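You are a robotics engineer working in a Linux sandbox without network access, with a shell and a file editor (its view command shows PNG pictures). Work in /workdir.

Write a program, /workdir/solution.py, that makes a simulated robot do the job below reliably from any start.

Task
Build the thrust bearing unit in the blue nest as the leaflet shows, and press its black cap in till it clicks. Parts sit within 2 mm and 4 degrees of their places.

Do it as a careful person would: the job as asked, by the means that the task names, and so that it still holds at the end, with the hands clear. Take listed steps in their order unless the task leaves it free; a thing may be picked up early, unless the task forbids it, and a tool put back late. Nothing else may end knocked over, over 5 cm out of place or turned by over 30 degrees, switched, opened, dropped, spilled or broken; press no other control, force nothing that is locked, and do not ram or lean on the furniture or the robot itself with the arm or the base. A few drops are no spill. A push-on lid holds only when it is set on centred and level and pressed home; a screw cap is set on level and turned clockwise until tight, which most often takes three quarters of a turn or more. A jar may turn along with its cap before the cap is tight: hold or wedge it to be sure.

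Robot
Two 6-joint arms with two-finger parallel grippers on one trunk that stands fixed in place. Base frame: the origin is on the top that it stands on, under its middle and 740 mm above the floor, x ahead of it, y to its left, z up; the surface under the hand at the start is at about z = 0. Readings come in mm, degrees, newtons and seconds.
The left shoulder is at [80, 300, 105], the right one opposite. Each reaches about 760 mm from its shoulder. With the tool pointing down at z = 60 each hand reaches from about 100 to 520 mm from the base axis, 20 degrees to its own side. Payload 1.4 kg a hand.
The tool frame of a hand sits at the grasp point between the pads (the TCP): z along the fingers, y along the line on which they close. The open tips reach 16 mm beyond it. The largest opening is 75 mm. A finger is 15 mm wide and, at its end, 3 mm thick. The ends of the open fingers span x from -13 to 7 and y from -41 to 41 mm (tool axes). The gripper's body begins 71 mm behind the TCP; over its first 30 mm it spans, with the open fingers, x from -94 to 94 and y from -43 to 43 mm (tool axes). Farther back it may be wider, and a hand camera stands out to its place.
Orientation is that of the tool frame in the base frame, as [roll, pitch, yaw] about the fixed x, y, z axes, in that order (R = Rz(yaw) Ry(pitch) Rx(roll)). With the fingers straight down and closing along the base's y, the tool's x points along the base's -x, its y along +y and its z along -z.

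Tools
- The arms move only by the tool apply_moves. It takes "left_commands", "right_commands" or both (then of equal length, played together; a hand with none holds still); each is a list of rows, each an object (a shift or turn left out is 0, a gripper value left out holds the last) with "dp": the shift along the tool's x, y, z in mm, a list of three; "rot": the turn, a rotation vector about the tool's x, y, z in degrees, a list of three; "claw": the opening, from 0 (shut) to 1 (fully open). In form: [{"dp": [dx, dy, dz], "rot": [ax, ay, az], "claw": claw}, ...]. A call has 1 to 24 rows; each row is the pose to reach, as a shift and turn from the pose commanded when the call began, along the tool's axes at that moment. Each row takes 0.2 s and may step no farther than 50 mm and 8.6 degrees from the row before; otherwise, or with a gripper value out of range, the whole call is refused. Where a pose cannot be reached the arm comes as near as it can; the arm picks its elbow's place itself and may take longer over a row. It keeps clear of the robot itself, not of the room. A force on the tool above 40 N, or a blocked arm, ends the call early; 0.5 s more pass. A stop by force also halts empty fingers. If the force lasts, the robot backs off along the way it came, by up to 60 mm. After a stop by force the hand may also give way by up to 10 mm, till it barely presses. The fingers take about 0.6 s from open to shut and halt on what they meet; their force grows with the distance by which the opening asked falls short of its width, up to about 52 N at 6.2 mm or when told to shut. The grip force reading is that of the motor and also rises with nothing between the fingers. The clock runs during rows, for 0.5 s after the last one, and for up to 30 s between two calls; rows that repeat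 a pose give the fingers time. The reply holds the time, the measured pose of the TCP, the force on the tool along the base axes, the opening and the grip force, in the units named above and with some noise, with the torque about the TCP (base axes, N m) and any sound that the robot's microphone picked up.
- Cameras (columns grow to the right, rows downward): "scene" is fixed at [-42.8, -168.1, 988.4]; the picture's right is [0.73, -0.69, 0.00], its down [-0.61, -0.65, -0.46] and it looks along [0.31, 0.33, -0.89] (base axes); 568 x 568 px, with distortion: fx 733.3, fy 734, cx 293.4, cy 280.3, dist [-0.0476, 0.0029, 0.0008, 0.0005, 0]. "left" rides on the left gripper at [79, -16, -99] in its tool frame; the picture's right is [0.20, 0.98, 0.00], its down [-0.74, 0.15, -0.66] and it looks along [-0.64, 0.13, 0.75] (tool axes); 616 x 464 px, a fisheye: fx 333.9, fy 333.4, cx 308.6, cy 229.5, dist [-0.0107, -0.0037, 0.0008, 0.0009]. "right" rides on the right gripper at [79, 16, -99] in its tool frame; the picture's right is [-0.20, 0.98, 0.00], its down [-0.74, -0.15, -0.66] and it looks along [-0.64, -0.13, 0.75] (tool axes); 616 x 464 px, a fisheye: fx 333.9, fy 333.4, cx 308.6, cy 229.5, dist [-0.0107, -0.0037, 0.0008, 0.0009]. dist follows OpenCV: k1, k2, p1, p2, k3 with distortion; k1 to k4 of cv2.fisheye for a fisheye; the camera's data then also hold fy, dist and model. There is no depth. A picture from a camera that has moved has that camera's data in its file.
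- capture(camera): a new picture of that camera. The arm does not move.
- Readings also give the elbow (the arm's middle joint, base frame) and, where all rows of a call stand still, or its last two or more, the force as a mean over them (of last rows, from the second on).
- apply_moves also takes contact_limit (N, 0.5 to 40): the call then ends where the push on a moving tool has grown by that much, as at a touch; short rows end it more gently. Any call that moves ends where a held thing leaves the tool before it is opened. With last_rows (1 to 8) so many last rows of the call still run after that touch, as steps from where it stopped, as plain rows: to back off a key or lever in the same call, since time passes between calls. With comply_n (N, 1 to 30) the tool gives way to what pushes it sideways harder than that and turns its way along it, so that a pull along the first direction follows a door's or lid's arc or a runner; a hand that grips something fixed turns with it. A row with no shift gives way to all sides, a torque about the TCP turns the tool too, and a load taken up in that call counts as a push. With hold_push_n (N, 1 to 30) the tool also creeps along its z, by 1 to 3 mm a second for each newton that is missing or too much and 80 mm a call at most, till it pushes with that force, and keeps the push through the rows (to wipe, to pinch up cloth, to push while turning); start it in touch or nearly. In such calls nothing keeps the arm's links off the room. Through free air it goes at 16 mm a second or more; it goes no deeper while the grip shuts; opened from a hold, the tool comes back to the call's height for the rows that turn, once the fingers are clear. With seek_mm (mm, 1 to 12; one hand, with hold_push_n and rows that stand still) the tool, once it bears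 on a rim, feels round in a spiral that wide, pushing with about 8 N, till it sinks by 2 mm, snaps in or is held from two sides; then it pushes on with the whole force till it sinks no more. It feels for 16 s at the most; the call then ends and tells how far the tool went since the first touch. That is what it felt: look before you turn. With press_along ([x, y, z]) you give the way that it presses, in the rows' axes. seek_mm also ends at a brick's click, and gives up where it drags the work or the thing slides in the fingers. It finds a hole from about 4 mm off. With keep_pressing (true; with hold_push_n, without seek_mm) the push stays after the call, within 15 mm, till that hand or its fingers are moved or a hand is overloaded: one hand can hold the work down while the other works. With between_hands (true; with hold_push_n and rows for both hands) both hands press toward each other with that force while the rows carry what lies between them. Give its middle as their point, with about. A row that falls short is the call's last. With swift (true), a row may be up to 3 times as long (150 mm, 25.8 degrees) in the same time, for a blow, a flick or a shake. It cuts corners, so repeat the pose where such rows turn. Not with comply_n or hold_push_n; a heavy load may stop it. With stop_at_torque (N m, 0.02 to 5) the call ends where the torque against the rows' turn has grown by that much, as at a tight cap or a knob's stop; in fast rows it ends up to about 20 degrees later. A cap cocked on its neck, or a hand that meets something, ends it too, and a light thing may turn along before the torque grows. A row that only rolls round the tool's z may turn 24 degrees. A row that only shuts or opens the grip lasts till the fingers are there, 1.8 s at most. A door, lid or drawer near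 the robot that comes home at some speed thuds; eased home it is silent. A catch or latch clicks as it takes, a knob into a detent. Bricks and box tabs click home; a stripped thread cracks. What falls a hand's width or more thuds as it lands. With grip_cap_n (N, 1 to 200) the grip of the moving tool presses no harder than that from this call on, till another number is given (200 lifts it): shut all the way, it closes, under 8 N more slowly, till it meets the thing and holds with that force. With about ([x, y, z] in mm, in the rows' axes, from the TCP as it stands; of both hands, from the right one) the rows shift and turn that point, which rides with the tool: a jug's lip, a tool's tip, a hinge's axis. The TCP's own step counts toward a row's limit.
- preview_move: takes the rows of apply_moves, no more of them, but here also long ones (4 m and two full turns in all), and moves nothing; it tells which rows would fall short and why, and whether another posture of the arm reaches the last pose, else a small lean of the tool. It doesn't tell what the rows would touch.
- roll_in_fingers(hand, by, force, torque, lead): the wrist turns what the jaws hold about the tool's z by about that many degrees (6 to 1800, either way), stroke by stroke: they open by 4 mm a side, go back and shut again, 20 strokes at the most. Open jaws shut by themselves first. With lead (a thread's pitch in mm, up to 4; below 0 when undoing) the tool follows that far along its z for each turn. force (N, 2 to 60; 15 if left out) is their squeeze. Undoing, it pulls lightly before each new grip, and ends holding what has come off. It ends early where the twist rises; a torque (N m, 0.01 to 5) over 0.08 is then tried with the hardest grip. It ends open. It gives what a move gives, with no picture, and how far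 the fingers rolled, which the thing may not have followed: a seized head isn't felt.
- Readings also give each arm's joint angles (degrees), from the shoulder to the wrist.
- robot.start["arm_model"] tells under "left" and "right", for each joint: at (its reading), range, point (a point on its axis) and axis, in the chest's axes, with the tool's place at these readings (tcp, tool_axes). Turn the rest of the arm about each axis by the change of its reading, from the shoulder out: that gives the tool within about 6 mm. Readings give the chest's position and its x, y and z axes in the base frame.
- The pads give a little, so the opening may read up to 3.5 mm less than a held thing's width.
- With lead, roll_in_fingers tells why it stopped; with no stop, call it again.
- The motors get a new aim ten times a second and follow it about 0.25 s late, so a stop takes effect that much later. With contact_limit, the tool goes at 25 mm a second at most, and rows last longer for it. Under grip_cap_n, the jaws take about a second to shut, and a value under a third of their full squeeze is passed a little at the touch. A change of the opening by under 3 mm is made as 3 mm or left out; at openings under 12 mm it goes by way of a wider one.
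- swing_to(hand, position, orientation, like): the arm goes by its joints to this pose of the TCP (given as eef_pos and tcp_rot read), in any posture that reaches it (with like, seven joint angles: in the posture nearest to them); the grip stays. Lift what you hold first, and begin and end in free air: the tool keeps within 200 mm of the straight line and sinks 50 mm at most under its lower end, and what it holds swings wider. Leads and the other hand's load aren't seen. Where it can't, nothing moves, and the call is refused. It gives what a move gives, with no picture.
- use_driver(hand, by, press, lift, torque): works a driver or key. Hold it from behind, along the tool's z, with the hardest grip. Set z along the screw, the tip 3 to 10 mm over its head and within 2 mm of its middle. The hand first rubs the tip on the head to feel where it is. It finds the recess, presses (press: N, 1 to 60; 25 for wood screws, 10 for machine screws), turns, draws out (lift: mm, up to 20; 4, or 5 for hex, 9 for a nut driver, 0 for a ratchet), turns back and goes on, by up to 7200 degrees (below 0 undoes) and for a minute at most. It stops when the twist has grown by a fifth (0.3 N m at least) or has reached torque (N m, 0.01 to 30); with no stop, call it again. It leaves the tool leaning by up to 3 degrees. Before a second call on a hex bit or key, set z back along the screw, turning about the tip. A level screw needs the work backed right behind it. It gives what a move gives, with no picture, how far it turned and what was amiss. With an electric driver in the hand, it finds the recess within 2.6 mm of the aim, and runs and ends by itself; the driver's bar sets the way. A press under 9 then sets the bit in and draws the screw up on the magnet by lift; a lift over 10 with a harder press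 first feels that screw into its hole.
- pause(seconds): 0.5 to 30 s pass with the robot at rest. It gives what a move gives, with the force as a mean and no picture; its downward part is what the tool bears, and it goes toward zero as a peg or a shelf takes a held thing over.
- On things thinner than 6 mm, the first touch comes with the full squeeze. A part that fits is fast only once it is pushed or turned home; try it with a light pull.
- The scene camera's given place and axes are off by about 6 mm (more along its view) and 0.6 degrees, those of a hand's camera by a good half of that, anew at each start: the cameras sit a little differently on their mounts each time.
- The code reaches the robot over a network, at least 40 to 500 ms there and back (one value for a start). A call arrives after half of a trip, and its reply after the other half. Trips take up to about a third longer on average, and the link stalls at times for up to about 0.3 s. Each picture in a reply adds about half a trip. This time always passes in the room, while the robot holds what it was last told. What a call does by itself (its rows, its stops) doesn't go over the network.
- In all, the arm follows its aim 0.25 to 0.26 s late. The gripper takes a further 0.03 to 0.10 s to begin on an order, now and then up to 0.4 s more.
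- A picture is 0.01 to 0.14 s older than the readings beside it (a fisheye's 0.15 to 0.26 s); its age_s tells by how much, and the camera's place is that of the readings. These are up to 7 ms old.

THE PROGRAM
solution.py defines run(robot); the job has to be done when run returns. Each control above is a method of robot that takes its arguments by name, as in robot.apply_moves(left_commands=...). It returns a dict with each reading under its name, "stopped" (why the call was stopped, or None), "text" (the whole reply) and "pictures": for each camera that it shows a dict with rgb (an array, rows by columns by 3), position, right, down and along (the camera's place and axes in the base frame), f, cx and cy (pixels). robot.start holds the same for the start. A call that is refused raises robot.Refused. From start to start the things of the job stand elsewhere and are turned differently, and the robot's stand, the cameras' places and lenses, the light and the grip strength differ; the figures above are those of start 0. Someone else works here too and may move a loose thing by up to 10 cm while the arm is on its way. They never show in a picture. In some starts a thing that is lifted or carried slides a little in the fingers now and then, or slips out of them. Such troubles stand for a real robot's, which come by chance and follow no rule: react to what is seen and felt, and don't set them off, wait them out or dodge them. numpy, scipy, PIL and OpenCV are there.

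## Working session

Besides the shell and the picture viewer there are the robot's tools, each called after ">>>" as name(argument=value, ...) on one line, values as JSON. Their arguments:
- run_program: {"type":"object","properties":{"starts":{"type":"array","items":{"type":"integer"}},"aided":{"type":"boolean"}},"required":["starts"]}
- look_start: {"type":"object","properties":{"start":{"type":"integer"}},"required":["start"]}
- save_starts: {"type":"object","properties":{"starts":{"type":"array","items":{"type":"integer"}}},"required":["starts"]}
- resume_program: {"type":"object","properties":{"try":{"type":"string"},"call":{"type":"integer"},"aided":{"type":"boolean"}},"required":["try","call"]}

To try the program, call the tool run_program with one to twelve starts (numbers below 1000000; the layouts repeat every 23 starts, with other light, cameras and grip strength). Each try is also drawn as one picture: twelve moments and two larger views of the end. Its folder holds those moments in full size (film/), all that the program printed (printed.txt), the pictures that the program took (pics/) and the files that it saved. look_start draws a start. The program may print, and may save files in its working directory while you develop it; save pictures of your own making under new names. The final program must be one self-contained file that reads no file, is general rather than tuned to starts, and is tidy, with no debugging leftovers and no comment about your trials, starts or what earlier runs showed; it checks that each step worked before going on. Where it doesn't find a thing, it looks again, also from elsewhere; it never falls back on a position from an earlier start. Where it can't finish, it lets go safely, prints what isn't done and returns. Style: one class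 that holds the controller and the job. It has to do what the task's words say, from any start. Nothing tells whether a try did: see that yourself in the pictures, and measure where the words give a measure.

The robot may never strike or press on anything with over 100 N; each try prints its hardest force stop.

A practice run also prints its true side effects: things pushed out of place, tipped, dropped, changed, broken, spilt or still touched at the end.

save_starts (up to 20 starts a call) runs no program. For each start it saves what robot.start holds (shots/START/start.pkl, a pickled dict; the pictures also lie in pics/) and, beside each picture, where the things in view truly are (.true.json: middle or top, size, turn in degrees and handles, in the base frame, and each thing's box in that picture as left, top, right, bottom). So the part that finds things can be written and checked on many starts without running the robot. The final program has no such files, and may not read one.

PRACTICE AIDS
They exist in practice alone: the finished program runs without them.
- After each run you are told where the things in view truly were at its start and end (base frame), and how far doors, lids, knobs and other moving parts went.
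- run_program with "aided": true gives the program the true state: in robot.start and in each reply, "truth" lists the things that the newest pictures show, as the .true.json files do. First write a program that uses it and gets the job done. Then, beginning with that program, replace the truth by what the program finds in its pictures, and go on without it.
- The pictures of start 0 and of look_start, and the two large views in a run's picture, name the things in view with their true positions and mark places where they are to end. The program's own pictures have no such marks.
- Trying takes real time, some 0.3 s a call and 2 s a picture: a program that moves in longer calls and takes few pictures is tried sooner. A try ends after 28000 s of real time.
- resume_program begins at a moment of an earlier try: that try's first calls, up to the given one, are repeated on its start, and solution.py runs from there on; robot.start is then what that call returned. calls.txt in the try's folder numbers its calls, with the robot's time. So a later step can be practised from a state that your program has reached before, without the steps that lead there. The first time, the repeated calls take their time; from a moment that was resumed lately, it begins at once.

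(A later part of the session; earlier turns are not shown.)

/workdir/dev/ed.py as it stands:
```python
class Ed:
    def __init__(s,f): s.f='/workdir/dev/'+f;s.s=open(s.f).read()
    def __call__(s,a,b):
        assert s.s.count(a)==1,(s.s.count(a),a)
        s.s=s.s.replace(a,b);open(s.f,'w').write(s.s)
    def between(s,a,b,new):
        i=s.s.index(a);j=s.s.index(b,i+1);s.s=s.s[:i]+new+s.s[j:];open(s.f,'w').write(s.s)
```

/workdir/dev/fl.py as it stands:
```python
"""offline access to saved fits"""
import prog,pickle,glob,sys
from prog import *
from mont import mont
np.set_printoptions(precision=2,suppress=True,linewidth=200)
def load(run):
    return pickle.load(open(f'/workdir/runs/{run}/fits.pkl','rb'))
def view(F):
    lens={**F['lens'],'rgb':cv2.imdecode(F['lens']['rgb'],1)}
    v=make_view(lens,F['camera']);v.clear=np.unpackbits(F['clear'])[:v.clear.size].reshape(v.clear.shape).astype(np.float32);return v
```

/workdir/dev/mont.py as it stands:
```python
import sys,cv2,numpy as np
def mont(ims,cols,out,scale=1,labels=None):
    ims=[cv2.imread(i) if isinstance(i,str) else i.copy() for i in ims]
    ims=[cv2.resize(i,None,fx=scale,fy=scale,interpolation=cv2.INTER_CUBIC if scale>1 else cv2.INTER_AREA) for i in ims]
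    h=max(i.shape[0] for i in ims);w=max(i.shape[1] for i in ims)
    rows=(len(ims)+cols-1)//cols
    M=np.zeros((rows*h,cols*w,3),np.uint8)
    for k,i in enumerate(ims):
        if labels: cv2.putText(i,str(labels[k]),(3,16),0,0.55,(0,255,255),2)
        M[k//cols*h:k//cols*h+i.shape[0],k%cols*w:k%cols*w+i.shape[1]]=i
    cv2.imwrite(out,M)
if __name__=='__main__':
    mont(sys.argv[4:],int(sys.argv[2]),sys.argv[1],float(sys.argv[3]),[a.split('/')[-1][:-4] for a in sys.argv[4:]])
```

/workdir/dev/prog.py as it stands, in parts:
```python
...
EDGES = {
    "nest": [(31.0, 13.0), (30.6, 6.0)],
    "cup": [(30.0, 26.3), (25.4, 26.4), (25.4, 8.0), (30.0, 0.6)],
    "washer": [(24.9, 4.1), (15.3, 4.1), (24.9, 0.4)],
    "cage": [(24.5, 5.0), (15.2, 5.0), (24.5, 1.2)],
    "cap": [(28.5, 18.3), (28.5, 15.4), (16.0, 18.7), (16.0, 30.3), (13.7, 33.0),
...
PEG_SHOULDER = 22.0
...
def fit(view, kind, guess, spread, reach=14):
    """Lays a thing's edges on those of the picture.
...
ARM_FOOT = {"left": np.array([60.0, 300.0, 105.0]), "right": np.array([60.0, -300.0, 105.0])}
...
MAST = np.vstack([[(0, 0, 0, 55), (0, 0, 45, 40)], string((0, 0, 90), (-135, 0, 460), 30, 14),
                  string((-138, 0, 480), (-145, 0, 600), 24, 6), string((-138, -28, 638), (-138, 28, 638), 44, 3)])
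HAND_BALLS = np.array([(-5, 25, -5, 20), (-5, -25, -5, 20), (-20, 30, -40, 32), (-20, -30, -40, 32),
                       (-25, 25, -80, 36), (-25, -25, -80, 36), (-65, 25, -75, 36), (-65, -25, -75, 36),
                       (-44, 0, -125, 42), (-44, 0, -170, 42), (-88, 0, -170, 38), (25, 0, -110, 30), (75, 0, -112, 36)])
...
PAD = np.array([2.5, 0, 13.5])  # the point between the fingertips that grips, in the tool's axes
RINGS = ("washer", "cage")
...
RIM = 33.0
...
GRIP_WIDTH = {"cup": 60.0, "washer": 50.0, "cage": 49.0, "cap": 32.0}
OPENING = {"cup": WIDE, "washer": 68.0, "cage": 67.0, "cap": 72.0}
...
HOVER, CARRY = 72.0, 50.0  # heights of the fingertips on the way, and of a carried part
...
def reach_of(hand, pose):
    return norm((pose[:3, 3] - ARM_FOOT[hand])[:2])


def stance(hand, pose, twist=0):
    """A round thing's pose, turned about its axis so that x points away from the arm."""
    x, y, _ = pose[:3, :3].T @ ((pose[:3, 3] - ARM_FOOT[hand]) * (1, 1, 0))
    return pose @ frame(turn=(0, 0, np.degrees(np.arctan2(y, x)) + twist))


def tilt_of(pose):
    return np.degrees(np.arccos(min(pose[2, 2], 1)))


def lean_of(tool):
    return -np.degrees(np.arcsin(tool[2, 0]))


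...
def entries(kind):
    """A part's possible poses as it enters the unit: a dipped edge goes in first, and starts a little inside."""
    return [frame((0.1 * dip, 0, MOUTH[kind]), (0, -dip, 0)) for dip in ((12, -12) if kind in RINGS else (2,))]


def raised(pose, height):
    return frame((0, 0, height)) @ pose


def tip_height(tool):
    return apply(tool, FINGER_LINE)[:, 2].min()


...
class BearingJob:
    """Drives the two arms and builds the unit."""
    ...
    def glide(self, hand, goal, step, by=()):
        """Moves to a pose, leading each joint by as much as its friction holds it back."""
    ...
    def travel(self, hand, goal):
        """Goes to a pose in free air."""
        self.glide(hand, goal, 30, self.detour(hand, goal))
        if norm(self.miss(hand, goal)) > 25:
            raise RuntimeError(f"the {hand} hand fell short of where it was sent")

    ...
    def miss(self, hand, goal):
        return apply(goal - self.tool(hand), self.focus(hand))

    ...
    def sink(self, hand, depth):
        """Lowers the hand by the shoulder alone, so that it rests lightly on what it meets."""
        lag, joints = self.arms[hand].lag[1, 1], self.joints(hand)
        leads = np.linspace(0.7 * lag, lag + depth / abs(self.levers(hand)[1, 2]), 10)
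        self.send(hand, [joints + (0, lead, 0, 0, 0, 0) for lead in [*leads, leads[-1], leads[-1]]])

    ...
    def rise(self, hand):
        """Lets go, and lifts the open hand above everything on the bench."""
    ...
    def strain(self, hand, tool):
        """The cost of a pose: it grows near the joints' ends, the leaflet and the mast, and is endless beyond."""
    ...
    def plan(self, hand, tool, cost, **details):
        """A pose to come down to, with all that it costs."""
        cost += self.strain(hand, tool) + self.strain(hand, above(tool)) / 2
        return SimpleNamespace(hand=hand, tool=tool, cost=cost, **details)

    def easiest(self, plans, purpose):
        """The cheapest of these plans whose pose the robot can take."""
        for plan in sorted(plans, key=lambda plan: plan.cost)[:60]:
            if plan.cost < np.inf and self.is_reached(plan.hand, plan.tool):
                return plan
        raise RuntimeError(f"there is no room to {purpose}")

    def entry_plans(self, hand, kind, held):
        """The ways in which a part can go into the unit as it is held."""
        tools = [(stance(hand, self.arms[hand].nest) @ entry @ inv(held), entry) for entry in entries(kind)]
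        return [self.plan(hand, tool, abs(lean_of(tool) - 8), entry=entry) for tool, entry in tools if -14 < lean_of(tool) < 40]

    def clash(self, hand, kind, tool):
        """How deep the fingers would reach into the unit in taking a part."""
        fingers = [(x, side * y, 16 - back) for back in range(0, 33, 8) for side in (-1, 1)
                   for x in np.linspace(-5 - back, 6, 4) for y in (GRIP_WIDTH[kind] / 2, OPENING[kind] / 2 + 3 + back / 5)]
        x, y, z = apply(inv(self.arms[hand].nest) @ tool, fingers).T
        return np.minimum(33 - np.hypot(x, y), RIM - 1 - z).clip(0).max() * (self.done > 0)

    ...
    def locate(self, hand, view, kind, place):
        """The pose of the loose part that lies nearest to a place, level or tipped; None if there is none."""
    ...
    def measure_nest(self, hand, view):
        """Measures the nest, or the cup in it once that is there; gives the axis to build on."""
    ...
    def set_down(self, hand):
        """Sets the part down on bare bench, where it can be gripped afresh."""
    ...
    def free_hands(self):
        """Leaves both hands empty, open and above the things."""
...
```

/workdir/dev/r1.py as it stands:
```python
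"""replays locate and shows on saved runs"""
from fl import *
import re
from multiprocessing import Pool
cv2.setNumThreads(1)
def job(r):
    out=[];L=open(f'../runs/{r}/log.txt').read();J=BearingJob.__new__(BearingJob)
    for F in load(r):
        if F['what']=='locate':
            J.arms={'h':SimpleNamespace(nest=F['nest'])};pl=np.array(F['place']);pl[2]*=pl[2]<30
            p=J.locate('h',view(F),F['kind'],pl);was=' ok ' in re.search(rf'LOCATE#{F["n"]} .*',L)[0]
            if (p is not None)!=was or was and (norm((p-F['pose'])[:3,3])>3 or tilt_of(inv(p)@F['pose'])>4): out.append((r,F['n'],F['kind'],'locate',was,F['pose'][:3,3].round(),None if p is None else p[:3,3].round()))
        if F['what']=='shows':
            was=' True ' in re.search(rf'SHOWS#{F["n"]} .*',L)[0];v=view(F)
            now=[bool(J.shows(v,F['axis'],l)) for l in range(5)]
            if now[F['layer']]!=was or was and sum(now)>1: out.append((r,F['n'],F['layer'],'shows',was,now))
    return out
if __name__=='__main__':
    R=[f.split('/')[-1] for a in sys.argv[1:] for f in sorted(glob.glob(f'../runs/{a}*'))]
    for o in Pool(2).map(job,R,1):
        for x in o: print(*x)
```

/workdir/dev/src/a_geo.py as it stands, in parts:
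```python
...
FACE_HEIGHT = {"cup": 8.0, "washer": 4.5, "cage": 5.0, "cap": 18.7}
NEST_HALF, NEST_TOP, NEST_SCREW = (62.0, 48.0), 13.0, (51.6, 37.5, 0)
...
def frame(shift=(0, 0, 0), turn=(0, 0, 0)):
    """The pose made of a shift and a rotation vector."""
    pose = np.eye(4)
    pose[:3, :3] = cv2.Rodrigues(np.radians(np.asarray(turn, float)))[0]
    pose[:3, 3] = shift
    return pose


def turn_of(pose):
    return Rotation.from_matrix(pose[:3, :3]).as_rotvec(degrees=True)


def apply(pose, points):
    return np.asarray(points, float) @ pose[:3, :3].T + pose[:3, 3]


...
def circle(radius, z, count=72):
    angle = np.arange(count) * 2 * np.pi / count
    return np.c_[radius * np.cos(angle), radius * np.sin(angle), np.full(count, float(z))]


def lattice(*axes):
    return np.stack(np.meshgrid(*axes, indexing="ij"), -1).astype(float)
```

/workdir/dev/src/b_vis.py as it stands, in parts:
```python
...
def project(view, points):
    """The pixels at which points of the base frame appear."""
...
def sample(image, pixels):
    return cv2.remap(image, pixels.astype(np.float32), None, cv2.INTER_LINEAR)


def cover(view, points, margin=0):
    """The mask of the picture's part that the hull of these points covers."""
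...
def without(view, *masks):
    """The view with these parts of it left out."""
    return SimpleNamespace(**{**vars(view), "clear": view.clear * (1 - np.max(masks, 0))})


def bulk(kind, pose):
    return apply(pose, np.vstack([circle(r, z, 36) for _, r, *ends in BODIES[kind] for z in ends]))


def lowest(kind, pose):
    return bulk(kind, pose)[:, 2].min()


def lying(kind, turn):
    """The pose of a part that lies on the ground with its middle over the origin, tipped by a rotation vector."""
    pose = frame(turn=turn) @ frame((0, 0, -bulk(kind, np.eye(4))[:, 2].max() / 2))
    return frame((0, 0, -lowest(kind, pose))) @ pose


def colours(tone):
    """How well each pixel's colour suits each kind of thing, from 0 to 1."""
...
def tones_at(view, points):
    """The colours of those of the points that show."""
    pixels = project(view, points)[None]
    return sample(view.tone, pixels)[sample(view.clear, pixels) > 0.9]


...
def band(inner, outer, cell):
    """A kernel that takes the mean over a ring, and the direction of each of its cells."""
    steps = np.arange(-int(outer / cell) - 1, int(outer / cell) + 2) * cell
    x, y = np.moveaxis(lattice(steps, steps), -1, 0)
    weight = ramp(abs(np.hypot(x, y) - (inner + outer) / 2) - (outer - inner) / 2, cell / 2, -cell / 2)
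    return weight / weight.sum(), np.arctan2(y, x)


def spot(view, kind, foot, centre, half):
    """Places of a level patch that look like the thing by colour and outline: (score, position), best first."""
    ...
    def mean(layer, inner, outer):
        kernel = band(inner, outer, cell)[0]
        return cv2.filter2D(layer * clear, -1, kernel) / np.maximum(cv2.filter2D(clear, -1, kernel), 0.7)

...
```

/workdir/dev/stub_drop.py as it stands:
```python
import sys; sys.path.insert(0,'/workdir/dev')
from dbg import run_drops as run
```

View /workdir/dev/v.png

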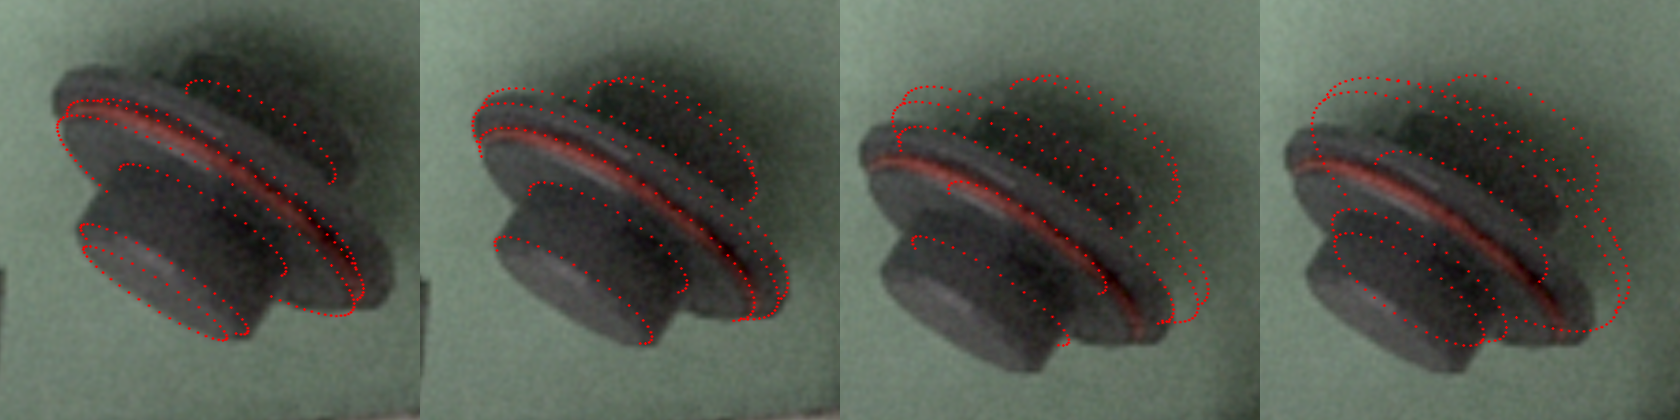

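```bash
cd /workdir/dev; cat > w2.py <<'E'
from fl import *
base=[(28.5, 18.3), (28.5, 15.4), (16.0, 18.7), (16.0, 30.3), (13.7, 33.0),(14.5,.8)]
cases=[('025_start208',227,139),('025_start208',192,178),('025_start208',178,178),('025_start211',155,178),('025_start211',135,178),('025_start208',169,0),('018_start41',115,0),('025_start215',127,13),('025_start212',174,36)]
P=[]
for r,n,t in cases:
    F=[f for f in load(r) if f['n']==n][0];v=view(F);level=frame(turn=turn_of(F['nest']));fits=[]
    for found in [found for foot in {0, PEG_SHOULDER} for _, found in spot(v, 'cap', foot, F['place'], (30, 30))[:2]]:
        fits+=[fit(v,'cap',frame(found)@level@lying('cap',t),(8,8,10,10,10,.01),20) for a in (5,47,138,170) for t in circle(a,0,12 if 30<a<150 else 3)]
    fits=[f for f in fits if -20<lowest('cap',f[0])<42]
    P.append((v,[max([f for f in fits if (tilt_of(f[0])>90)==k],key=lambda f:f[1])[0] for k in(t>90,t<90)]))
for extra in([],[(14.7,11),(25.6,13)],[(24.3,11)],[(24.3,11),(25.6,13)],[(24.3,11),(14.7,11)],[(24.3,11),(25.6,13),(14.7,11)],[(24.5,10.5),(25.6,13.6),(14.7,11),(13,0)],[(24.5,10.5),(25.6,13.6)]):
    EDGES['cap']=base+extra
    print(extra,' '.join('%.2f/%.2f'%tuple(fit(v,'cap',p,(3,3,3,3,3,.01),8)[1] for p in ps) for v,ps in P))
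print([(int(tilt_of(ps[0])),int(lowest('cap',ps[1]))) for v,ps in P])
J=BearingJob.__new__(BearingJob);J.leaflet=None
for h in (15,30):
  for reach in (180,260,340,420):
    print(h,reach,[(tw,(lambda L:(min(L),max(L)) if L else None)([l for l in range(-60,61,4) if J.strain('left',stance('left',frame((60+reach,300,h)),tw)@frame(turn=(0,180-l,0))@frame(-PAD))<10])) for tw in(0,30,60,90,120)])
E
python3 w2.py
```

```text
[] 0.60/0.48 0.75/0.58 0.77/0.61 0.72/0.53 0.72/0.55 0.80/0.66 0.68/0.67 0.76/0.57 0.76/0.77
[(14.7, 11), (25.6, 13)] 0.56/0.47 0.69/0.58 0.76/0.62 0.61/0.53 0.69/0.55 0.80/0.53 0.68/0.49 0.76/0.60 0.76/0.47
[(24.3, 11)] 0.53/0.46 0.69/0.58 0.76/0.62 0.67/0.53 0.69/0.55 0.80/0.56 0.68/0.57 0.76/0.51 0.76/0.54
[(24.3, 11), (25.6, 13)] 0.52/0.45 0.69/0.58 0.76/0.63 0.61/0.53 0.70/0.55 0.80/0.52 0.68/0.48 0.76/0.56 0.76/0.41
[(24.3, 11), (14.7, 11)] 0.52/0.46 0.67/0.58 0.76/0.62 0.65/0.53 0.68/0.55 0.80/0.52 0.68/0.52 0.76/0.52 0.76/0.48
[(24.3, 11), (25.6, 13), (14.7, 11)] 0.53/0.45 0.67/0.58 0.75/0.63 0.60/0.53 0.69/0.55 0.80/0.49 0.68/0.45 0.76/0.55 0.76/0.38
[(24.5, 10.5), (25.6, 13.6), (14.7, 11), (13, 0)] 0.52/0.45 0.63/0.58 0.70/0.60 0.55/0.53 0.61/0.55 0.80/0.45 0.68/0.42 0.76/0.52 0.76/0.37
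[(24.5, 10.5), (25.6, 13.6)] 0.52/0.45 0.67/0.58 0.74/0.60 0.60/0.53 0.67/0.55 0.80/0.51 0.68/0.46 0.76/0.57 0.76/0.41
[(139, -3), (177, -1), (176, -11), (176, 24), (176, 0), (2, -2), (4, 5), (12, 26), (36, 25)]
15 180 [(0, (-36, 48)), (30, (-36, 48)), (60, (-36, 48)), (90, (-36, 32)), (120, (-36, 4))]
15 260 [(0, (-24, 48)), (30, (-28, 48)), (60, (-36, 48)), (90, (-36, 36)), (120, (-36, 0))]
15 340 [(0, (-12, 48)), (30, (-16, 48)), (60, (-28, 48)), (90, (-36, 44)), (120, (-36, -4))]
15 420 [(0, (-4, 48)), (30, (-4, 48)), (60, (-12, 48)), (90, (-36, 48)), (120, (-36, -8))]
30 180 [(0, (-32, 52)), (30, (-36, 52)), (60, (-44, 52)), (90, (-44, 32)), (120, (-44, 4))]
30 260 [(0, (-24, 52)), (30, (-24, 52)), (60, (-36, 52)), (90, (-44, 36)), (120, (-44, 0))]
30 340 [(0, (-12, 52)), (30, (-16, 52)), (60, (-24, 52)), (90, (-44, 44)), (120, (-44, -4))]
30 420 [(0, (0, 52)), (30, (0, 52)), (60, (-8, 52)), (90, (-44, 44)), (120, (-44, -8))]
```

```bash
cd /workdir/dev; cat > w3.py <<'E'
from fl import *
R=[f.split('/')[-1] for a in ('018','024','025') for f in sorted(glob.glob(f'../runs/{a}*'))]
def stat(v,p,z):
    uv=project(v,apply(p,[circle(r,z) for r in(23,27.5)]));t=sample(v.tone,uv);ok=sample(v.clear,uv).min(0)>.9
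    d=norm(t[0]-t[1],axis=1)
    return [np.median(d),np.percentile(d,70),np.median(d[ok]),d[ok].mean()]
U=[];I=[]
for r in R:
    for F in load(r):
        if F['what'] in('locate','shows') and F['kind']=='cup':
            v=view(F)
            if r.endswith('213') and F['n']>22:
                p,s=fit(v,'cup',F['pose']@frame((0,0,27),(180,0,0)),(8,8,10,10,10,.01),20)
                if s>.7: I.append(stat(v,p,0));I.append(stat(v,F['pose'],27))
            elif F['s']>.6 and not(r.endswith('217') and F['n']>20): U.append(stat(v,F['pose'],27))
print(len(U),len(I));print(np.percentile(U,[0,5,50],axis=0));print(np.percentile(I[::2],[50,90,100],axis=0));print(np.percentile(I[1::2],[50,90,100],axis=0))
E
python3 w3.py
```

```text
82 28
[[0.   0.31 0.53 0.51]
 [0.54 0.72 0.55 0.57]
 [0.84 1.16 0.85 0.8 ]]
[[0.04 0.06 0.04 0.05]
 [0.06 0.11 0.06 0.08]
 [0.09 0.14 0.09 0.14]]
[[0.04 0.07 0.04 0.05]
 [0.08 0.31 0.08 0.18]
 [1.67 1.71 1.69 1.44]]
```

```bash
cd /workdir/dev; python3 - <<'E'
from ed import Ed
e=Ed('src/a_geo.py')
e('(13.7, 33.0),\n            (14.5, 0.8), (14.7, 11.0), (25.6, 13.0)],','(13.7, 33.0), (14.5, 0.8), (24.3, 11.5)],')
e('(-1, 24.5, 11.0, 15.0)]','(-1, 24.3, 11.5, 15.0)]')
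e('''NEST_HALF, NEST_TOP,''','''# The tilts at which a fallen part may lie, each with the lead that its outline needs over that of a level one.
TILTS = {"cup": {20: 0.08, 90: 0.15, 170: 0.2}, "cap": {20: 0.08, 47: 0.08, 138: 0, 170: 0},
         "washer": {20: 0.08, 45: 0.15}, "cage": {20: 0.08, 45: 0.15}}
NEST_HALF, NEST_TOP,''')
e=Ed('src/b_vis.py')
e.between('def looks_like(','def band(','''def has_rim(view, pose, z):
    """Whether a cup shows a rim at this end, rather than its plain base."""
    pixels = project(view, apply(pose, [circle(23, z), circle(27.5, z)]))
    inner, outer = sample(view.tone, pixels)
    shows = sample(view.clear, pixels).min(0) > 0.9
    return (norm(inner - outer, axis=1)[shows] > 0.25).sum() > shows.sum() / 2


def looks_like(view, kind, pose):
    """Whether a part lying in this pose looks like one of its kind: gold, striped with rollers, holed or dark."""
    face, middle = (tones_at(view, apply(pose, circle(radius, FACE_HEIGHT[kind], 120))) for radius in (20, 7))
    if min(len(face), len(middle)) < 20:
        return False
    eye = (inv(pose) @ view.camera)[:3, 3]
    facing = eye[2] / norm(eye)
    light, warm, pale = np.median(face, 0)
    gold, green = warm - 4 * pale > 0.9, pale < 0.07 and warm < 0.25
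    if kind == "cup":
        return gold and (abs(facing) < 0.5 or has_rim(view, pose, 27 * (facing > 0)) == (facing > 0))
    contrast = np.median(face, 0) - np.median(middle, 0)
    grey = warm > -0.25 and not (gold or green)
    striped, holed = np.median(abs(face[4:, 1] - face[:-4, 1])) > 0.15, norm(contrast[1:]) > 0.12
    return {"cage": striped, "cap": grey and light < -0.2 and (abs(facing) < 0.5 or not (striped or holed)),
            "washer": grey and not striped and (holed or contrast[0] > 0.25 and light > -0.55)}[kind]


''')
e=Ed('src/d_job.py')
e.between('GRIP_HEIGHT =','OPENING =','''# Where a part is gripped, as (height, width): from above, and round its girth when it lies overturned.
GRIPS = {"cup": (18.0, 60.0), "washer": (2.2, 50.0), "cage": (3.0, 49.0), "cap": (25.0, 32.0)}
GIRTHS = {"cup": (12.5, 60.0), "cap": (17.0, 57.0)}
RESTS = {"cup": (0, 90, 180), "washer": (0,), "cage": (0,), "cap": (0, 47, 138, 180)}  # tilts at which a part stays
''')
e.between('def lean_of(','def entries(','''def lean_of(tool):
    return np.degrees(np.arctan2(-tool[2, 0], -tool[2, 2]))


def grip_of(kind, lean):
    return GRIPS[kind] if kind in RINGS or -30 < lean < 57 else GIRTHS[kind]


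def grasp(kind, lean):
    """The tool's pose in a part's axes, the fingertips leaning away from the arm."""
    return frame((0, 0, grip_of(kind, lean)[0]), (0, 180 - lean, 0)) @ frame(-PAD)


''')
e('return np.degrees(np.arccos(min(pose[2, 2], 1)))','return np.degrees(np.arccos(np.clip(pose[2, 2], -1, 1)))')
e('(GRIP_WIDTH[kind] / 2, OPENING','(GRIPS[kind][1] / 2, OPENING')
e.between('    def grasp_plan(','    # Looking','''    def clutter(self, tool, *places):
        """How much of the bench is taken up round these places and under the low parts of a leaning hand."""
        places += tuple(ball * (1, 1, 0) for ball in apply(tool, HAND_BALLS[[6, 7, -1], :3]) if ball[2] < 72)
        if not places:
            return 0
        points = np.vstack([circle(radius, 0, radius // 2) + place for radius in range(10, 71, 15) for place in places])
        return len(places) * (1 - colours(tones_at(self.bench, points))["bench"].sum() / len(points))

    def grasp_plan(self, kind, part, hands, view=None):
        """The easiest grasp of a part: one that can go on to the nest, or else rights it, with the fingers clear."""
        plans, overturned = [], tilt_of(part) > 60
        tips = lattice([-8, 0, 8], [-24, -17, -10, 10, 17, 24], [16]).reshape(-1, 3)
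        tips[:, 1] += np.sign(tips[:, 1]) * (OPENING[kind] / 2 - 13)
        for hand, lean in product(hands, range(-176, 180, 4) if overturned else range(-24, 53, 4)):
            onward = np.mean([min([110] + [plan.cost for plan in self.entry_plans(hand, kind, inv(grasp(kind, held)))])
                              for held in (lean - 4, lean, lean + 4)])
            for twist in range(-180, 180, 10) if overturned else range(-90, 91, 15):
                tool = stance(hand, part, twist) @ grasp(kind, lean)
                if overturned and not (-32 < lean_of(tool) < 42 and abs(tool[2, 1]) < 0.2):
                    continue
                cost = 2 * abs(lean) if overturned else 0.3 * abs(lean) + 0.2 * abs(twist)
                cost += onward + 0.02 * reach_of(hand, part) + 300 * max(abs(tool[2, 1]) - 0.06, 0)
                if view:
                    tones = tones_at(view, apply(tool, tips) * (1, 1, 0) + (0, 0, lowest(kind, part) + 5))
                    cost += 120 * (1 - colours(tones)["bench"]).sum() / len(tips) + 50 * self.clash(hand, kind, tool)
                    cost += 60 * self.clutter(tool) if tilt_of(part) > 15 else 0
                cost += 40 * sum(norm((tool - vain)[:3, 3]) < 15 and norm(turn_of(inv(vain) @ tool)) < 20
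                                 for vain in self.vain_grasps)
                plans.append(self.plan(hand, tool, cost, lean=lean, twist=twist, goes_on=onward < 110))
        return self.easiest(plans, f"take the {kind}")

''')
e.between('    def locate(','    def measure_nest(','''    def locate(self, hand, view, kind, place):
        """The pose of the loose part that lies nearest to a place, level, tipped or overturned; None if none does."""
        level, poses = frame(turn=turn_of(self.arms[hand].nest)), []
        for found in [at for foot in (0, PEG_SHOULDER) for _, at in spot(view, kind, foot, place, (30, 30))[:4]]:
            toward = (view.camera[:3, 3] - found) * (1, 1, 0)
            fits = [fit(view, kind, frame(found + share * toward) @ level, (10, 10, 10, 1.5, 1.5, 0.01), 16)
                    for share in (0, 0.1, 0.2, 0.3)]
            for tilt, lead in TILTS[kind].items():
                for turn in circle(tilt, 0, 12 if 30 < tilt < 150 else 6):
                    guess = frame(found) @ level @ lying(kind, turn)
                    pose, support = fit(view, kind, guess, (8, 8, 10, 10, 10, 0.01), 20)
                    fits.append((pose, support - lead))
            poses += [(norm(project(view, pose[:3, 3]) - project(view, place)) / 200 - support, pose)
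                      for pose, support in sorted(fits, key=lambda result: -result[1])
                      if support > 0.5 and -12 < lowest(kind, pose) < 42 and looks_like(view, kind, pose)][:1]
        return min(poses, key=lambda result: result[0], default=(0, None))[1]

''')
e.between('''        hold = grasp(kind, plan.lean)
''','''        self.arms[hand].opening = OPENING[kind]''','''        hold, width = grasp(kind, plan.lean), grip_of(kind, plan.lean)[1]
        if width == GRIPS["cap"][1] or kind in RINGS:
            floor = FACE_HEIGHT[kind] + 3.5 if kind == "cap" else -1 if on_peg else 0
            hold = raised(hold, max(floor - tip_height(hold), 0))
        if kind in RINGS and off_nest < 15:
            hold = self.over_rim(stance(hand, part, plan.twist), hold, self.measure_nest(hand, view))
''')
e('''        on_peg = (kind in RINGS and -6 < part[2, 3] - PEG_SHOULDER < 9
                  and norm((part - self.arms[hand].nest)[:2, 3]) > 80)
''','''        off_nest = norm((part - self.arms[hand].nest)[:2, 3])
        on_peg = kind in RINGS and -6 < part[2, 3] - PEG_SHOULDER < 9 and off_nest > 80
''')
e('hold = self.over_rim(','hold = over_rim(')
e('''def swung(hand''','''def over_rim(ring, hold, axis):
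    """The grasp of a ring that leans in the cup, moved up its slope till the fingertips clear the rim."""
    lift = max(RIM + 1 - tip_height(inv(axis) @ ring @ hold), 0)
    return inv(ring) @ frame((*-3.5 * min(lift, 4.5) * ring[:2, 2], lift)) @ ring @ hold


def swung(hand''')
e('+ 1.5 - GRIP_WIDTH[kind]) > 4','+ 1.5 - width) > 4')
e('''        self.vain_places, self.vain_grasps = [], []
        self.glide''','''        self.vain_places, self.vain_grasps = [], []
        self.first_views = [without(view, cover(view, bulk(kind, part), 8)) for view in self.first_views]
        self.glide''')
e('max(CARRY + 3 - part[2, 3], 22)','max(CARRY + 3 - lowest(kind, part), 22)')
e.between('    def set_down(','    def free_hands(','''    def set_down(self, hand):
        """Sets the part down on bare bench, as nearly upright as it will stay, where it can be gripped afresh."""
        kind, hold, taker, plans = self.load.kind, inv(self.load.held), self.near_hand, []
        lean = lean_of(hold)
        for rest in RESTS[kind]:
            tilt = lean - np.clip(lean - np.sign(lean) * rest, -30, 46)
            if abs(tilt) < rest + 25:
                break
        hold = lying(kind, (0, tilt, 0)) @ hold
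        for place in lattice(range(140, 561, 35), range(-420, 421, 35), [0]).reshape(-1, 3):
            part = frame(place)
            onward = min(self.strain(taker, stance(taker, part) @ grasp(kind, 4)), 100)
            onward += 0.15 * abs(reach_of(taker, part) - 310)
            for twist in (0, -75, 75) if lean_of(hold) < -8 else (0,):
                tool = stance(hand, part, twist) @ hold
                cost = onward + 600 * self.clutter(tool, place) + 0.05 * norm(self.miss(hand, tool))
                plans.append(self.plan(hand, tool, cost))
        tool = self.easiest(plans, f"set the {kind} down").tool
        lift = CARRY - lowest(kind, self.tool(hand) @ self.load.held)
        if lift > 8:
            self.glide(hand, raised(self.tool(hand), lift), 8)
        self.travel(hand, raised(tool, CARRY))
        self.glide(hand, raised(tool, 8), 8)
        self.sink(hand, 16)
        self.hints.append(apply(tool, PAD) * (1, 1, 0))
        self.rise(hand)

''')
E
sh mk.sh; grep -n "GRIP_" prog.py; sed -i 's/or tilt_of(inv(p)@F\[.pose.\])>4): out.append((r,F\[.n.\],F\[.kind.\],.locate.,was,F\[.pose.\]\[:3,3\].round(),None if p is None else p\[:3,3\].round()))/or tilt_of(inv(p)@F["pose"])>4): out.append((r[1:].replace("_start",":"),F["n"],F["kind"],was and (F["pose"][:3,3].round(),int(tilt_of(F["pose"]))),None if p is None else (p[:3,3].round(),int(tilt_of(p)))))/' r1.py; time python3 r1.py 018 024 025 027 | sed 's/array//g' | grep -vE "^25:21[37] .* cup False \(" 
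```

```text
018_start10 27 0 shows True [False, False, False, False, False]
018_start16 28 0 shows True [False, False, False, False, False]
18:16 370 cap (([274., 104.,  21.]), 3) None
018_start20 27 0 shows True [False, False, False, False, False]
018_start21 28 0 shows True [False, False, False, False, False]
018_start22 28 0 shows True [False, False, False, False, False]
018_start27 29 0 shows True [False, False, False, False, False]
018_start29 27 0 shows True [False, False, False, False, False]
018_start41 28 0 shows True [False, False, False, False, False]
018_start48 30 0 shows True [False, False, False, False, False]
018_start74 25 0 shows True [False, False, False, False, False]
018_start80 46 0 shows True [False, False, False, False, False]
024_start103 26 0 shows True [False, False, False, False, False]
024_start16 24 0 shows True [False, False, False, False, False]
024_start200 33 0 shows True [False, False, False, False, False]
024_start209 30 0 shows True [False, False, False, False, False]
24:218 22 cup False (([ 406., -274.,    9.]), 18)
24:218 23 cup False (([ 406., -275.,   10.]), 18)
024_start218 67 0 shows True [False, False, False, False, False]
024_start234 29 0 shows True [False, False, False, False, False]
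024_start48 33 0 shows True [False, False, False, False, False]
024_start80 45 0 shows True [False, False, False, False, False]
025_start207 44 0 shows True [False, False, False, False, False]
25:207 79 cage (([291.,  35.,  -6.]), 2) (([284.,  49.,  31.]), 31)
25:207 95 cage False (([284.,  49.,  31.]), 31)
25:207 142 cage (([285.,  50.,  26.]), 30) (([284.,  52.,  31.]), 32)
25:207 149 cage False (([285.,  49.,  31.]), 32)
25:207 173 cage (([285.,  36.,  -5.]), 1) (([284.,  51.,  31.]), 32)
25:207 206 cage (([270.,  53.,  34.]), 1) (([285.,  49.,  31.]), 32)
25:207 207 cage (([270.,  53.,  31.]), 1) (([283.,  50.,  32.]), 32)
25:207 214 cage (([291.,  43.,   7.]), 20) (([285.,  49.,  31.]), 31)
25:207 222 cage (([283.,  48.,  32.]), 23) (([283.,  49.,  31.]), 32)
25:207 246 cage (([287.,  47.,   9.]), 1) (([284.,  51.,  30.]), 32)
25:207 253 cage (([289.,  44.,  14.]), 23) (([284.,  48.,  31.]), 32)
25:207 261 cage (([286.,  47.,  16.]), 2) (([284.,  48.,  31.]), 31)
25:207 269 cage (([270.,  53.,  32.]), 1) (([284.,  48.,  31.]), 31)
25:207 270 cage (([269.,  54.,  32.]), 1) (([283.,  50.,  31.]), 32)
25:207 278 cage (([288.,  46.,  14.]), 23) (([284.,  49.,  32.]), 32)
25:207 286 cage (([284.,  49.,  29.]), 25) (([284.,  48.,  31.]), 31)
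25:207 290 cage False (([285.,  49.,  31.]), 31)
25:207 294 cage (([291.,  41.,   5.]), 18) (([284.,  48.,  31.]), 31)
25:207 302 cage (([290.,  44.,   9.]), 21) (([285.,  49.,  31.]), 31)
025_start208 62 0 shows True [False, False, False, False, False]
025_start208 78 0 shows True [False, False, False, False, False]
25:208 178 cap (([344., -10., -11.]), 0) (([330.,   4.,  34.]), 176)
25:208 192 cap (([311.,  15.,  -0.]), 2) (([312.,  16.,  32.]), 177)
25:208 206 cap (([310.,  16.,  -0.]), 1) (([310.,  17.,  32.]), 176)
25:208 220 cap (([311.,  14.,   0.]), 2) (([312.,  15.,  33.]), 177)
25:208 227 cap False (([317., -25.,  33.]), 137)
25:208 273 cap False (([-1.,  9., 57.]), 149)
025_start210 38 0 shows True [False, False, False, False, False]
025_start210 54 0 shows True [False, False, False, False, False]
025_start211 31 0 shows True [False, False, False, False, False]
25:211 128 cap False (([405.,  85.,  34.]), 176)
25:211 135 cap (([403.,  79.,   0.]), 2) (([403.,  81.,  33.]), 176)
25:211 155 cap (([266., 150.,  26.]), 2) (([265., 151.,  59.]), 176)
25:211 156 cap (([265., 150.,  26.]), 2) (([265., 151.,  58.]), 176)
25:211 169 cap (([266., 149.,  26.]), 3) (([266., 151.,  58.]), 175)
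25:211 170 cap (([266., 150.,  26.]), 3) (([265., 151.,  58.]), 175)
25:211 177 cap False (([264., 153.,  58.]), 170)
25:211 184 cap False (([264., 152.,  59.]), 170)
25:211 195 cap False (([263., 152.,  59.]), 170)
25:211 212 cap False (([265., 149.,  18.]), 24)
25:211 229 cap (([266., 149.,  26.]), 6) (([264., 153.,  59.]), 170)
25:211 246 cap (([265., 149.,  26.]), 3) (([265., 151.,  58.]), 174)
25:211 247 cap (([265., 149.,  26.]), 3) (([265., 151.,  58.]), 175)
25:211 262 cap (([266., 150.,  26.]), 2) (([266., 151.,  58.]), 176)
25:211 263 cap (([266., 150.,  25.]), 2) (([266., 151.,  58.]), 176)
25:211 269 cap (([265., 150.,  26.]), 2) (([266., 151.,  59.]), 177)
25:211 270 cap (([265., 150.,  25.]), 2) (([266., 151.,  58.]), 177)
25:211 284 cap (([265., 150.,  26.]), 2) (([265., 151.,  58.]), 175)
25:211 285 cap (([265., 150.,  26.]), 2) (([274., 146.,  15.]), 1)
25:211 298 cap (([265., 149.,  26.]), 3) (([265., 151.,  58.]), 175)
25:211 299 cap (([265., 150.,  25.]), 2) (([274., 146.,  15.]), 2)
25:211 311 cap (([265., 149.,  26.]), 3) (([265., 151.,  58.]), 176)
25:211 312 cap (([265., 150.,  26.]), 2) (([265., 151.,  58.]), 176)
25:211 323 cap (([266., 149.,  26.]), 1) (([265., 150.,  58.]), 176)
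25:212 28 cup False (([ 360., -208.,    0.]), 2)
025_start212 39 0 shows True [False, False, False, False, False]
25:213 38 cup (([440.,   4.,   3.]), 3) (([438.,   4.,  30.]), 176)
025_start214 34 0 shows True [False, False, False, False, False]
025_start214 50 0 shows True [False, False, False, False, False]
025_start214 60 0 shows True [False, False, False, False, False]
25:214 126 washer (([203., -64.,  -3.]), 34) (([203., -65.,  -0.]), 2)
25:214 134 washer (([202., -63.,  -4.]), 39) (([202., -63.,  -4.]), 1)
025_start215 35 0 shows True [False, False, False, False, False]
025_start216 37 0 shows True [False, False, False, False, False]
025_start216 53 0 shows True [False, False, False, False, False]
027_start1004 27 0 shows True [False, False, False, False, False]
27:1004 109 washer (([198., 216.,  18.]), 18) (([197., 216.,  20.]), 21)
real	4m3.979s
user	7m51.712s
sys	0m0.933s
```

```bash
cd /workdir/dev; python3 - <<'E'
from ed import Ed
e=Ed('src/d_job.py')
e('and looks_like(mouth, kind, pose))','and looks_like(view if kind == "cup" else mouth, kind, pose))')
e('''            poses += [(norm(project(view, pose[:3, 3]) - project(view, place)) / 200 - support, pose)''','''            poses += [(norm(project(view, bulk(kind, pose).mean(0)) - project(view, place)) / 200 - support, pose)''')
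e('''        barred = [(foot, 100) for foot in ARM_FOOT.values()]''','''        barred = [(MAST[0, :3], 50)] + [(foot, 100) for foot in ARM_FOOT.values()]''')
E
sh mk.sh; python3 r1.py 025_start211 025_start213 024_start2 | sed 's/array//g' | cut -c1-100 | grep -vE ", 1[67][0-9]\)$"; cp stub_drop.py ../solution.py; rm -rf ../runs/026_start10{00,01,02,03,05,08,09,10,11}
```

```text
25:211 212 cap False (([265., 149.,  18.]), 24)
24:218 22 cup False (([ 406., -274.,    9.]), 18)
24:218 23 cup False (([ 406., -275.,   10.]), 18)
```

>>> run_program(starts=[207,208,211,213,217], aided=true)

```text
start 207: the program ran to its end; ended at 396 s after 273 calls; force stops 0; side effects: none; picture: runs/029_start207/film.png
truly, at the start (base frame, mm): plated bearing cup middle [132.0, 50.0, 14.0], turned 102.0 degrees; bearing washer middle [304.0, 173.0, 24.0], turned -104.0 degrees; roller cage middle [342.0, 320.0, 25.0], turned -104.0 degrees; bearing washer middle [323.0, 246.0, 24.0], turned -104.0 degrees; dust cap middle [305.0, -42.0, 17.0], turned -23.0 degrees; peg board middle [323.0, 246.0, 13.0], turned -104.0 degrees; leaflet middle [533.0, 168.0, 133.0], turned -85.0 degrees
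truly, at the end (base frame, mm): plated bearing cup middle [280.0, 50.0, 20.0], turned -158.0 degrees; dust cap middle [280.0, 50.0, 34.0], turned -47.0 degrees; peg board middle [323.0, 246.0, 13.0], turned -104.0 degrees; leaflet middle [533.0, 168.0, 133.0], turned -85.0 degrees
DROP 39 cup at [261.7  40.   52. ] from nest 19
TROUBLE c41 done=0 test drop
DROP 155 cage at [285.   53.5  52.9] from nest 12
TROUBLE c157 done=2 test drop
COAX c162
COAX c173
DROP 244 cap at [285.9  48.2  53.6] from nest 4
TROUBLE c246 done=4 test drop
The unit is built, and its cap has clicked in.
MOVED []
END calls 273 time 395.3 done 5 clicked True

start 208: the program ran to its end; ended at 822 s after 544 calls; force stops 0; side effects: none; picture: runs/029_start208/film.png
truly, at the start (base frame, mm): plated bearing cup middle [312.0, 81.0, 14.0], turned -17.0 degrees; bearing washer middle [384.0, 269.0, 24.0], turned -148.0 degrees; roller cage middle [512.0, 350.0, 25.0], turned -148.0 degrees; bearing washer middle [448.0, 310.0, 24.0], turned -148.0 degrees; dust cap middle [66.0, -94.0, 17.0], turned 132.0 degrees; peg board middle [448.0, 310.0, 13.0], turned -148.0 degrees; leaflet middle [508.0, -8.0, 133.0], turned -122.0 degrees
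truly, at the end (base frame, mm): plated bearing cup middle [268.0, 155.0, 20.0], turned 20.0 degrees; dust cap middle [268.0, 155.0, 34.0], turned -101.0 degrees; peg board middle [449.0, 310.0, 13.0], turned -148.0 degrees; leaflet middle [508.0, -8.0, 133.0], turned -122.0 degrees
DROP 41 cup at [286.4 125.1  49.9] from nest 31
TROUBLE c43 done=0 test drop
DROP 117 washer at [322.  187.6  50.6] from nest 69
TROUBLE c119 done=1 test drop
TROUBLE c196 done=2 stopped in row 7 (left hand): the held thing left the tool; the commanded pose is now the measured one
TROUBLE c240 done=2 the fingers missed the cage
DROP 337 washer at [419.1 257.4  45.5] from nest 189
TROUBLE c339 done=3 test drop
DROP 410 cap at [255.5  89.2  51.8] from nest 61
TROUBLE c412 done=4 test drop
TROUBLE c437 done=4 there is no room to put the cap in as it is held
SETDOWN c437 left cap
TROUBLE c469 done=4 there is no room to put the cap in as it is held
SETDOWN c469 left cap
The unit is built, and its cap has clicked in.
MOVED []
END calls 544 time 821.8 done 5 clicked True

start 211: the program ran to its end; ended at 655 s after 448 calls; force stops 0; side effects: none; picture: runs/029_start211/film.png
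truly, at the start (base frame, mm): plated bearing cup middle [151.0, -27.0, 14.0], turned -116.0 degrees; bearing washer middle [429.0, 221.0, 24.0], turned -150.0 degrees; roller cage middle [560.0, 298.0, 25.0], turned -150.0 degrees; bearing washer middle [495.0, 259.0, 24.0], turned -150.0 degrees; dust cap middle [339.0, 120.0, 17.0], turned 78.0 degrees; peg board middle [495.0, 259.0, 13.0], turned -150.0 degrees; leaflet middle [525.0, -3.0, 133.0], turned -136.0 degrees
truly, at the end (base frame, mm): plated bearing cup middle [268.0, 155.0, 20.0], turned -76.0 degrees; dust cap middle [268.0, 155.0, 34.0], turned 91.0 degrees; peg board middle [495.0, 259.0, 13.0], turned -150.0 degrees; leaflet middle [525.0, -3.0, 133.0], turned -136.0 degrees
DROP 86 washer at [277.4 148.9  52.1] from nest 11
TROUBLE c88 done=1 test drop
DROP 141 cage at [321.4 149.7  53.4] from nest 56
TROUBLE c143 done=2 test drop
DROP 226 washer at [441.5 209.8  50.3] from nest 186
TROUBLE c228 done=3 test drop
DROP 327 cap at [293.1 129.7  49.8] from nest 33
TROUBLE c329 done=4 test drop
TROUBLE c356 done=4 there is no room to put the cap in as it is held
SETDOWN c356 left cap
TROUBLE c380 done=4 there is no room to put the cap in as it is held
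SETDOWN c380 left cap
The unit is built, and its cap has clicked in.
MOVED []
END calls 448 time 655.0 done 5 clicked True

start 213: the program ran to its end; ended at 600 s after 468 calls; force stops 0; side effects: none; picture: runs/029_start213/film.png
truly, at the start (base frame, mm): plated bearing cup middle [353.0, -63.0, 14.0], turned 133.0 degrees; bearing washer middle [322.0, 179.0, 24.0], turned -69.0 degrees; roller cage middle [268.0, 321.0, 25.0], turned -69.0 degrees; bearing washer middle [295.0, 250.0, 24.0], turned -69.0 degrees; dust cap middle [283.0, -259.0, 17.0], turned -136.0 degrees; peg board middle [295.0, 250.0, 13.0], turned -69.0 degrees; leaflet middle [582.0, 45.0, 133.0], turned -70.0 degrees
truly, at the end (base frame, mm): plated bearing cup middle [280.0, 50.0, 20.0], turned -178.0 degrees; dust cap middle [280.0, 50.0, 34.0], turned -119.0 degrees; peg board middle [295.0, 250.0, 13.0], turned -69.0 degrees; leaflet middle [582.0, 45.0, 133.0], turned -70.0 degrees
DROP 44 cup at [330.8   4.   54.4] from nest 71
TROUBLE c46 done=0 test drop
TROUBLE c53 done=0 no cup lies where one seemed to be
TROUBLE c81 done=0 there is no room to put the cup in as it is held
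SETDOWN c81 left cup
TROUBLE(free) c84 stopped in row 8 (left hand): the held thing left the tool; the commanded pose is now the measured one
TROUBLE c112 done=0 stopped in row 8 (left hand): the held thing left the tool; the commanded pose is now the measured one
DROP 140 washer at [293.   70.4  48.9] from nest 20
TROUBLE c142 done=1 test drop
DROP 206 cage at [310.2 125.9  50.8] from nest 79
TROUBLE c208 done=2 test drop
DROP 272 washer at [300.9 241.2  52.8] from nest 190
TROUBLE c274 done=3 test drop
TROUBLE c329 done=4 stopped in row 5 (right hand): the held thing left the tool; the commanded pose is now the measured one
DROP 351 cap at [ 309.  -239.6   54.1] from nest 301
TROUBLE c353 done=4 test drop
TROUBLE c373 done=4 there is no room to put the cap in as it is held
SETDOWN c373 right cap
TROUBLE c403 done=4 there is no room to put the cap in as it is held
SETDOWN c403 right cap
The unit is built, and its cap has clicked in.
MOVED []
END calls 468 time 599.9 done 5 clicked True

start 217: the program ran to its end; ended at 499 s after 386 calls; force stops 0; side effects: none; picture: runs/029_start217/film.png
truly, at the start (base frame, mm): plated bearing cup middle [206.0, -210.0, 14.0], turned 174.0 degrees; bearing washer middle [366.0, 138.0, 24.0], turned -62.0 degrees; roller cage middle [295.0, 272.0, 25.0], turned -62.0 degrees; bearing washer middle [331.0, 205.0, 24.0], turned -62.0 degrees; dust cap middle [332.0, -177.0, 17.0], turned 162.0 degrees; peg board middle [331.0, 205.0, 13.0], turned -62.0 degrees; leaflet middle [588.0, -10.0, 133.0], turned -88.0 degrees
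truly, at the end (base frame, mm): plated bearing cup middle [280.0, 0.0, 20.0], turned 116.0 degrees; dust cap middle [280.0, 0.0, 34.0], turned -170.0 degrees; peg board middle [331.0, 205.0, 13.0], turned -62.0 degrees
DROP 47 cup at [275.7 -68.2  54.6] from nest 61
TROUBLE c49 done=0 test drop
DROP 136 washer at [297.4  35.5  46.8] from nest 38
TROUBLE c138 done=1 test drop
DROP 239 washer at [359.7 122.5  45.1] from nest 146
TROUBLE c241 done=3 test drop
DROP 312 cap at [ 331.2 -169.    51.1] from nest 171
TROUBLE c314 done=4 test drop
The unit is built, and its cap has clicked in.
MOVED []
END calls 386 time 498.9 done 5 clicked True
```

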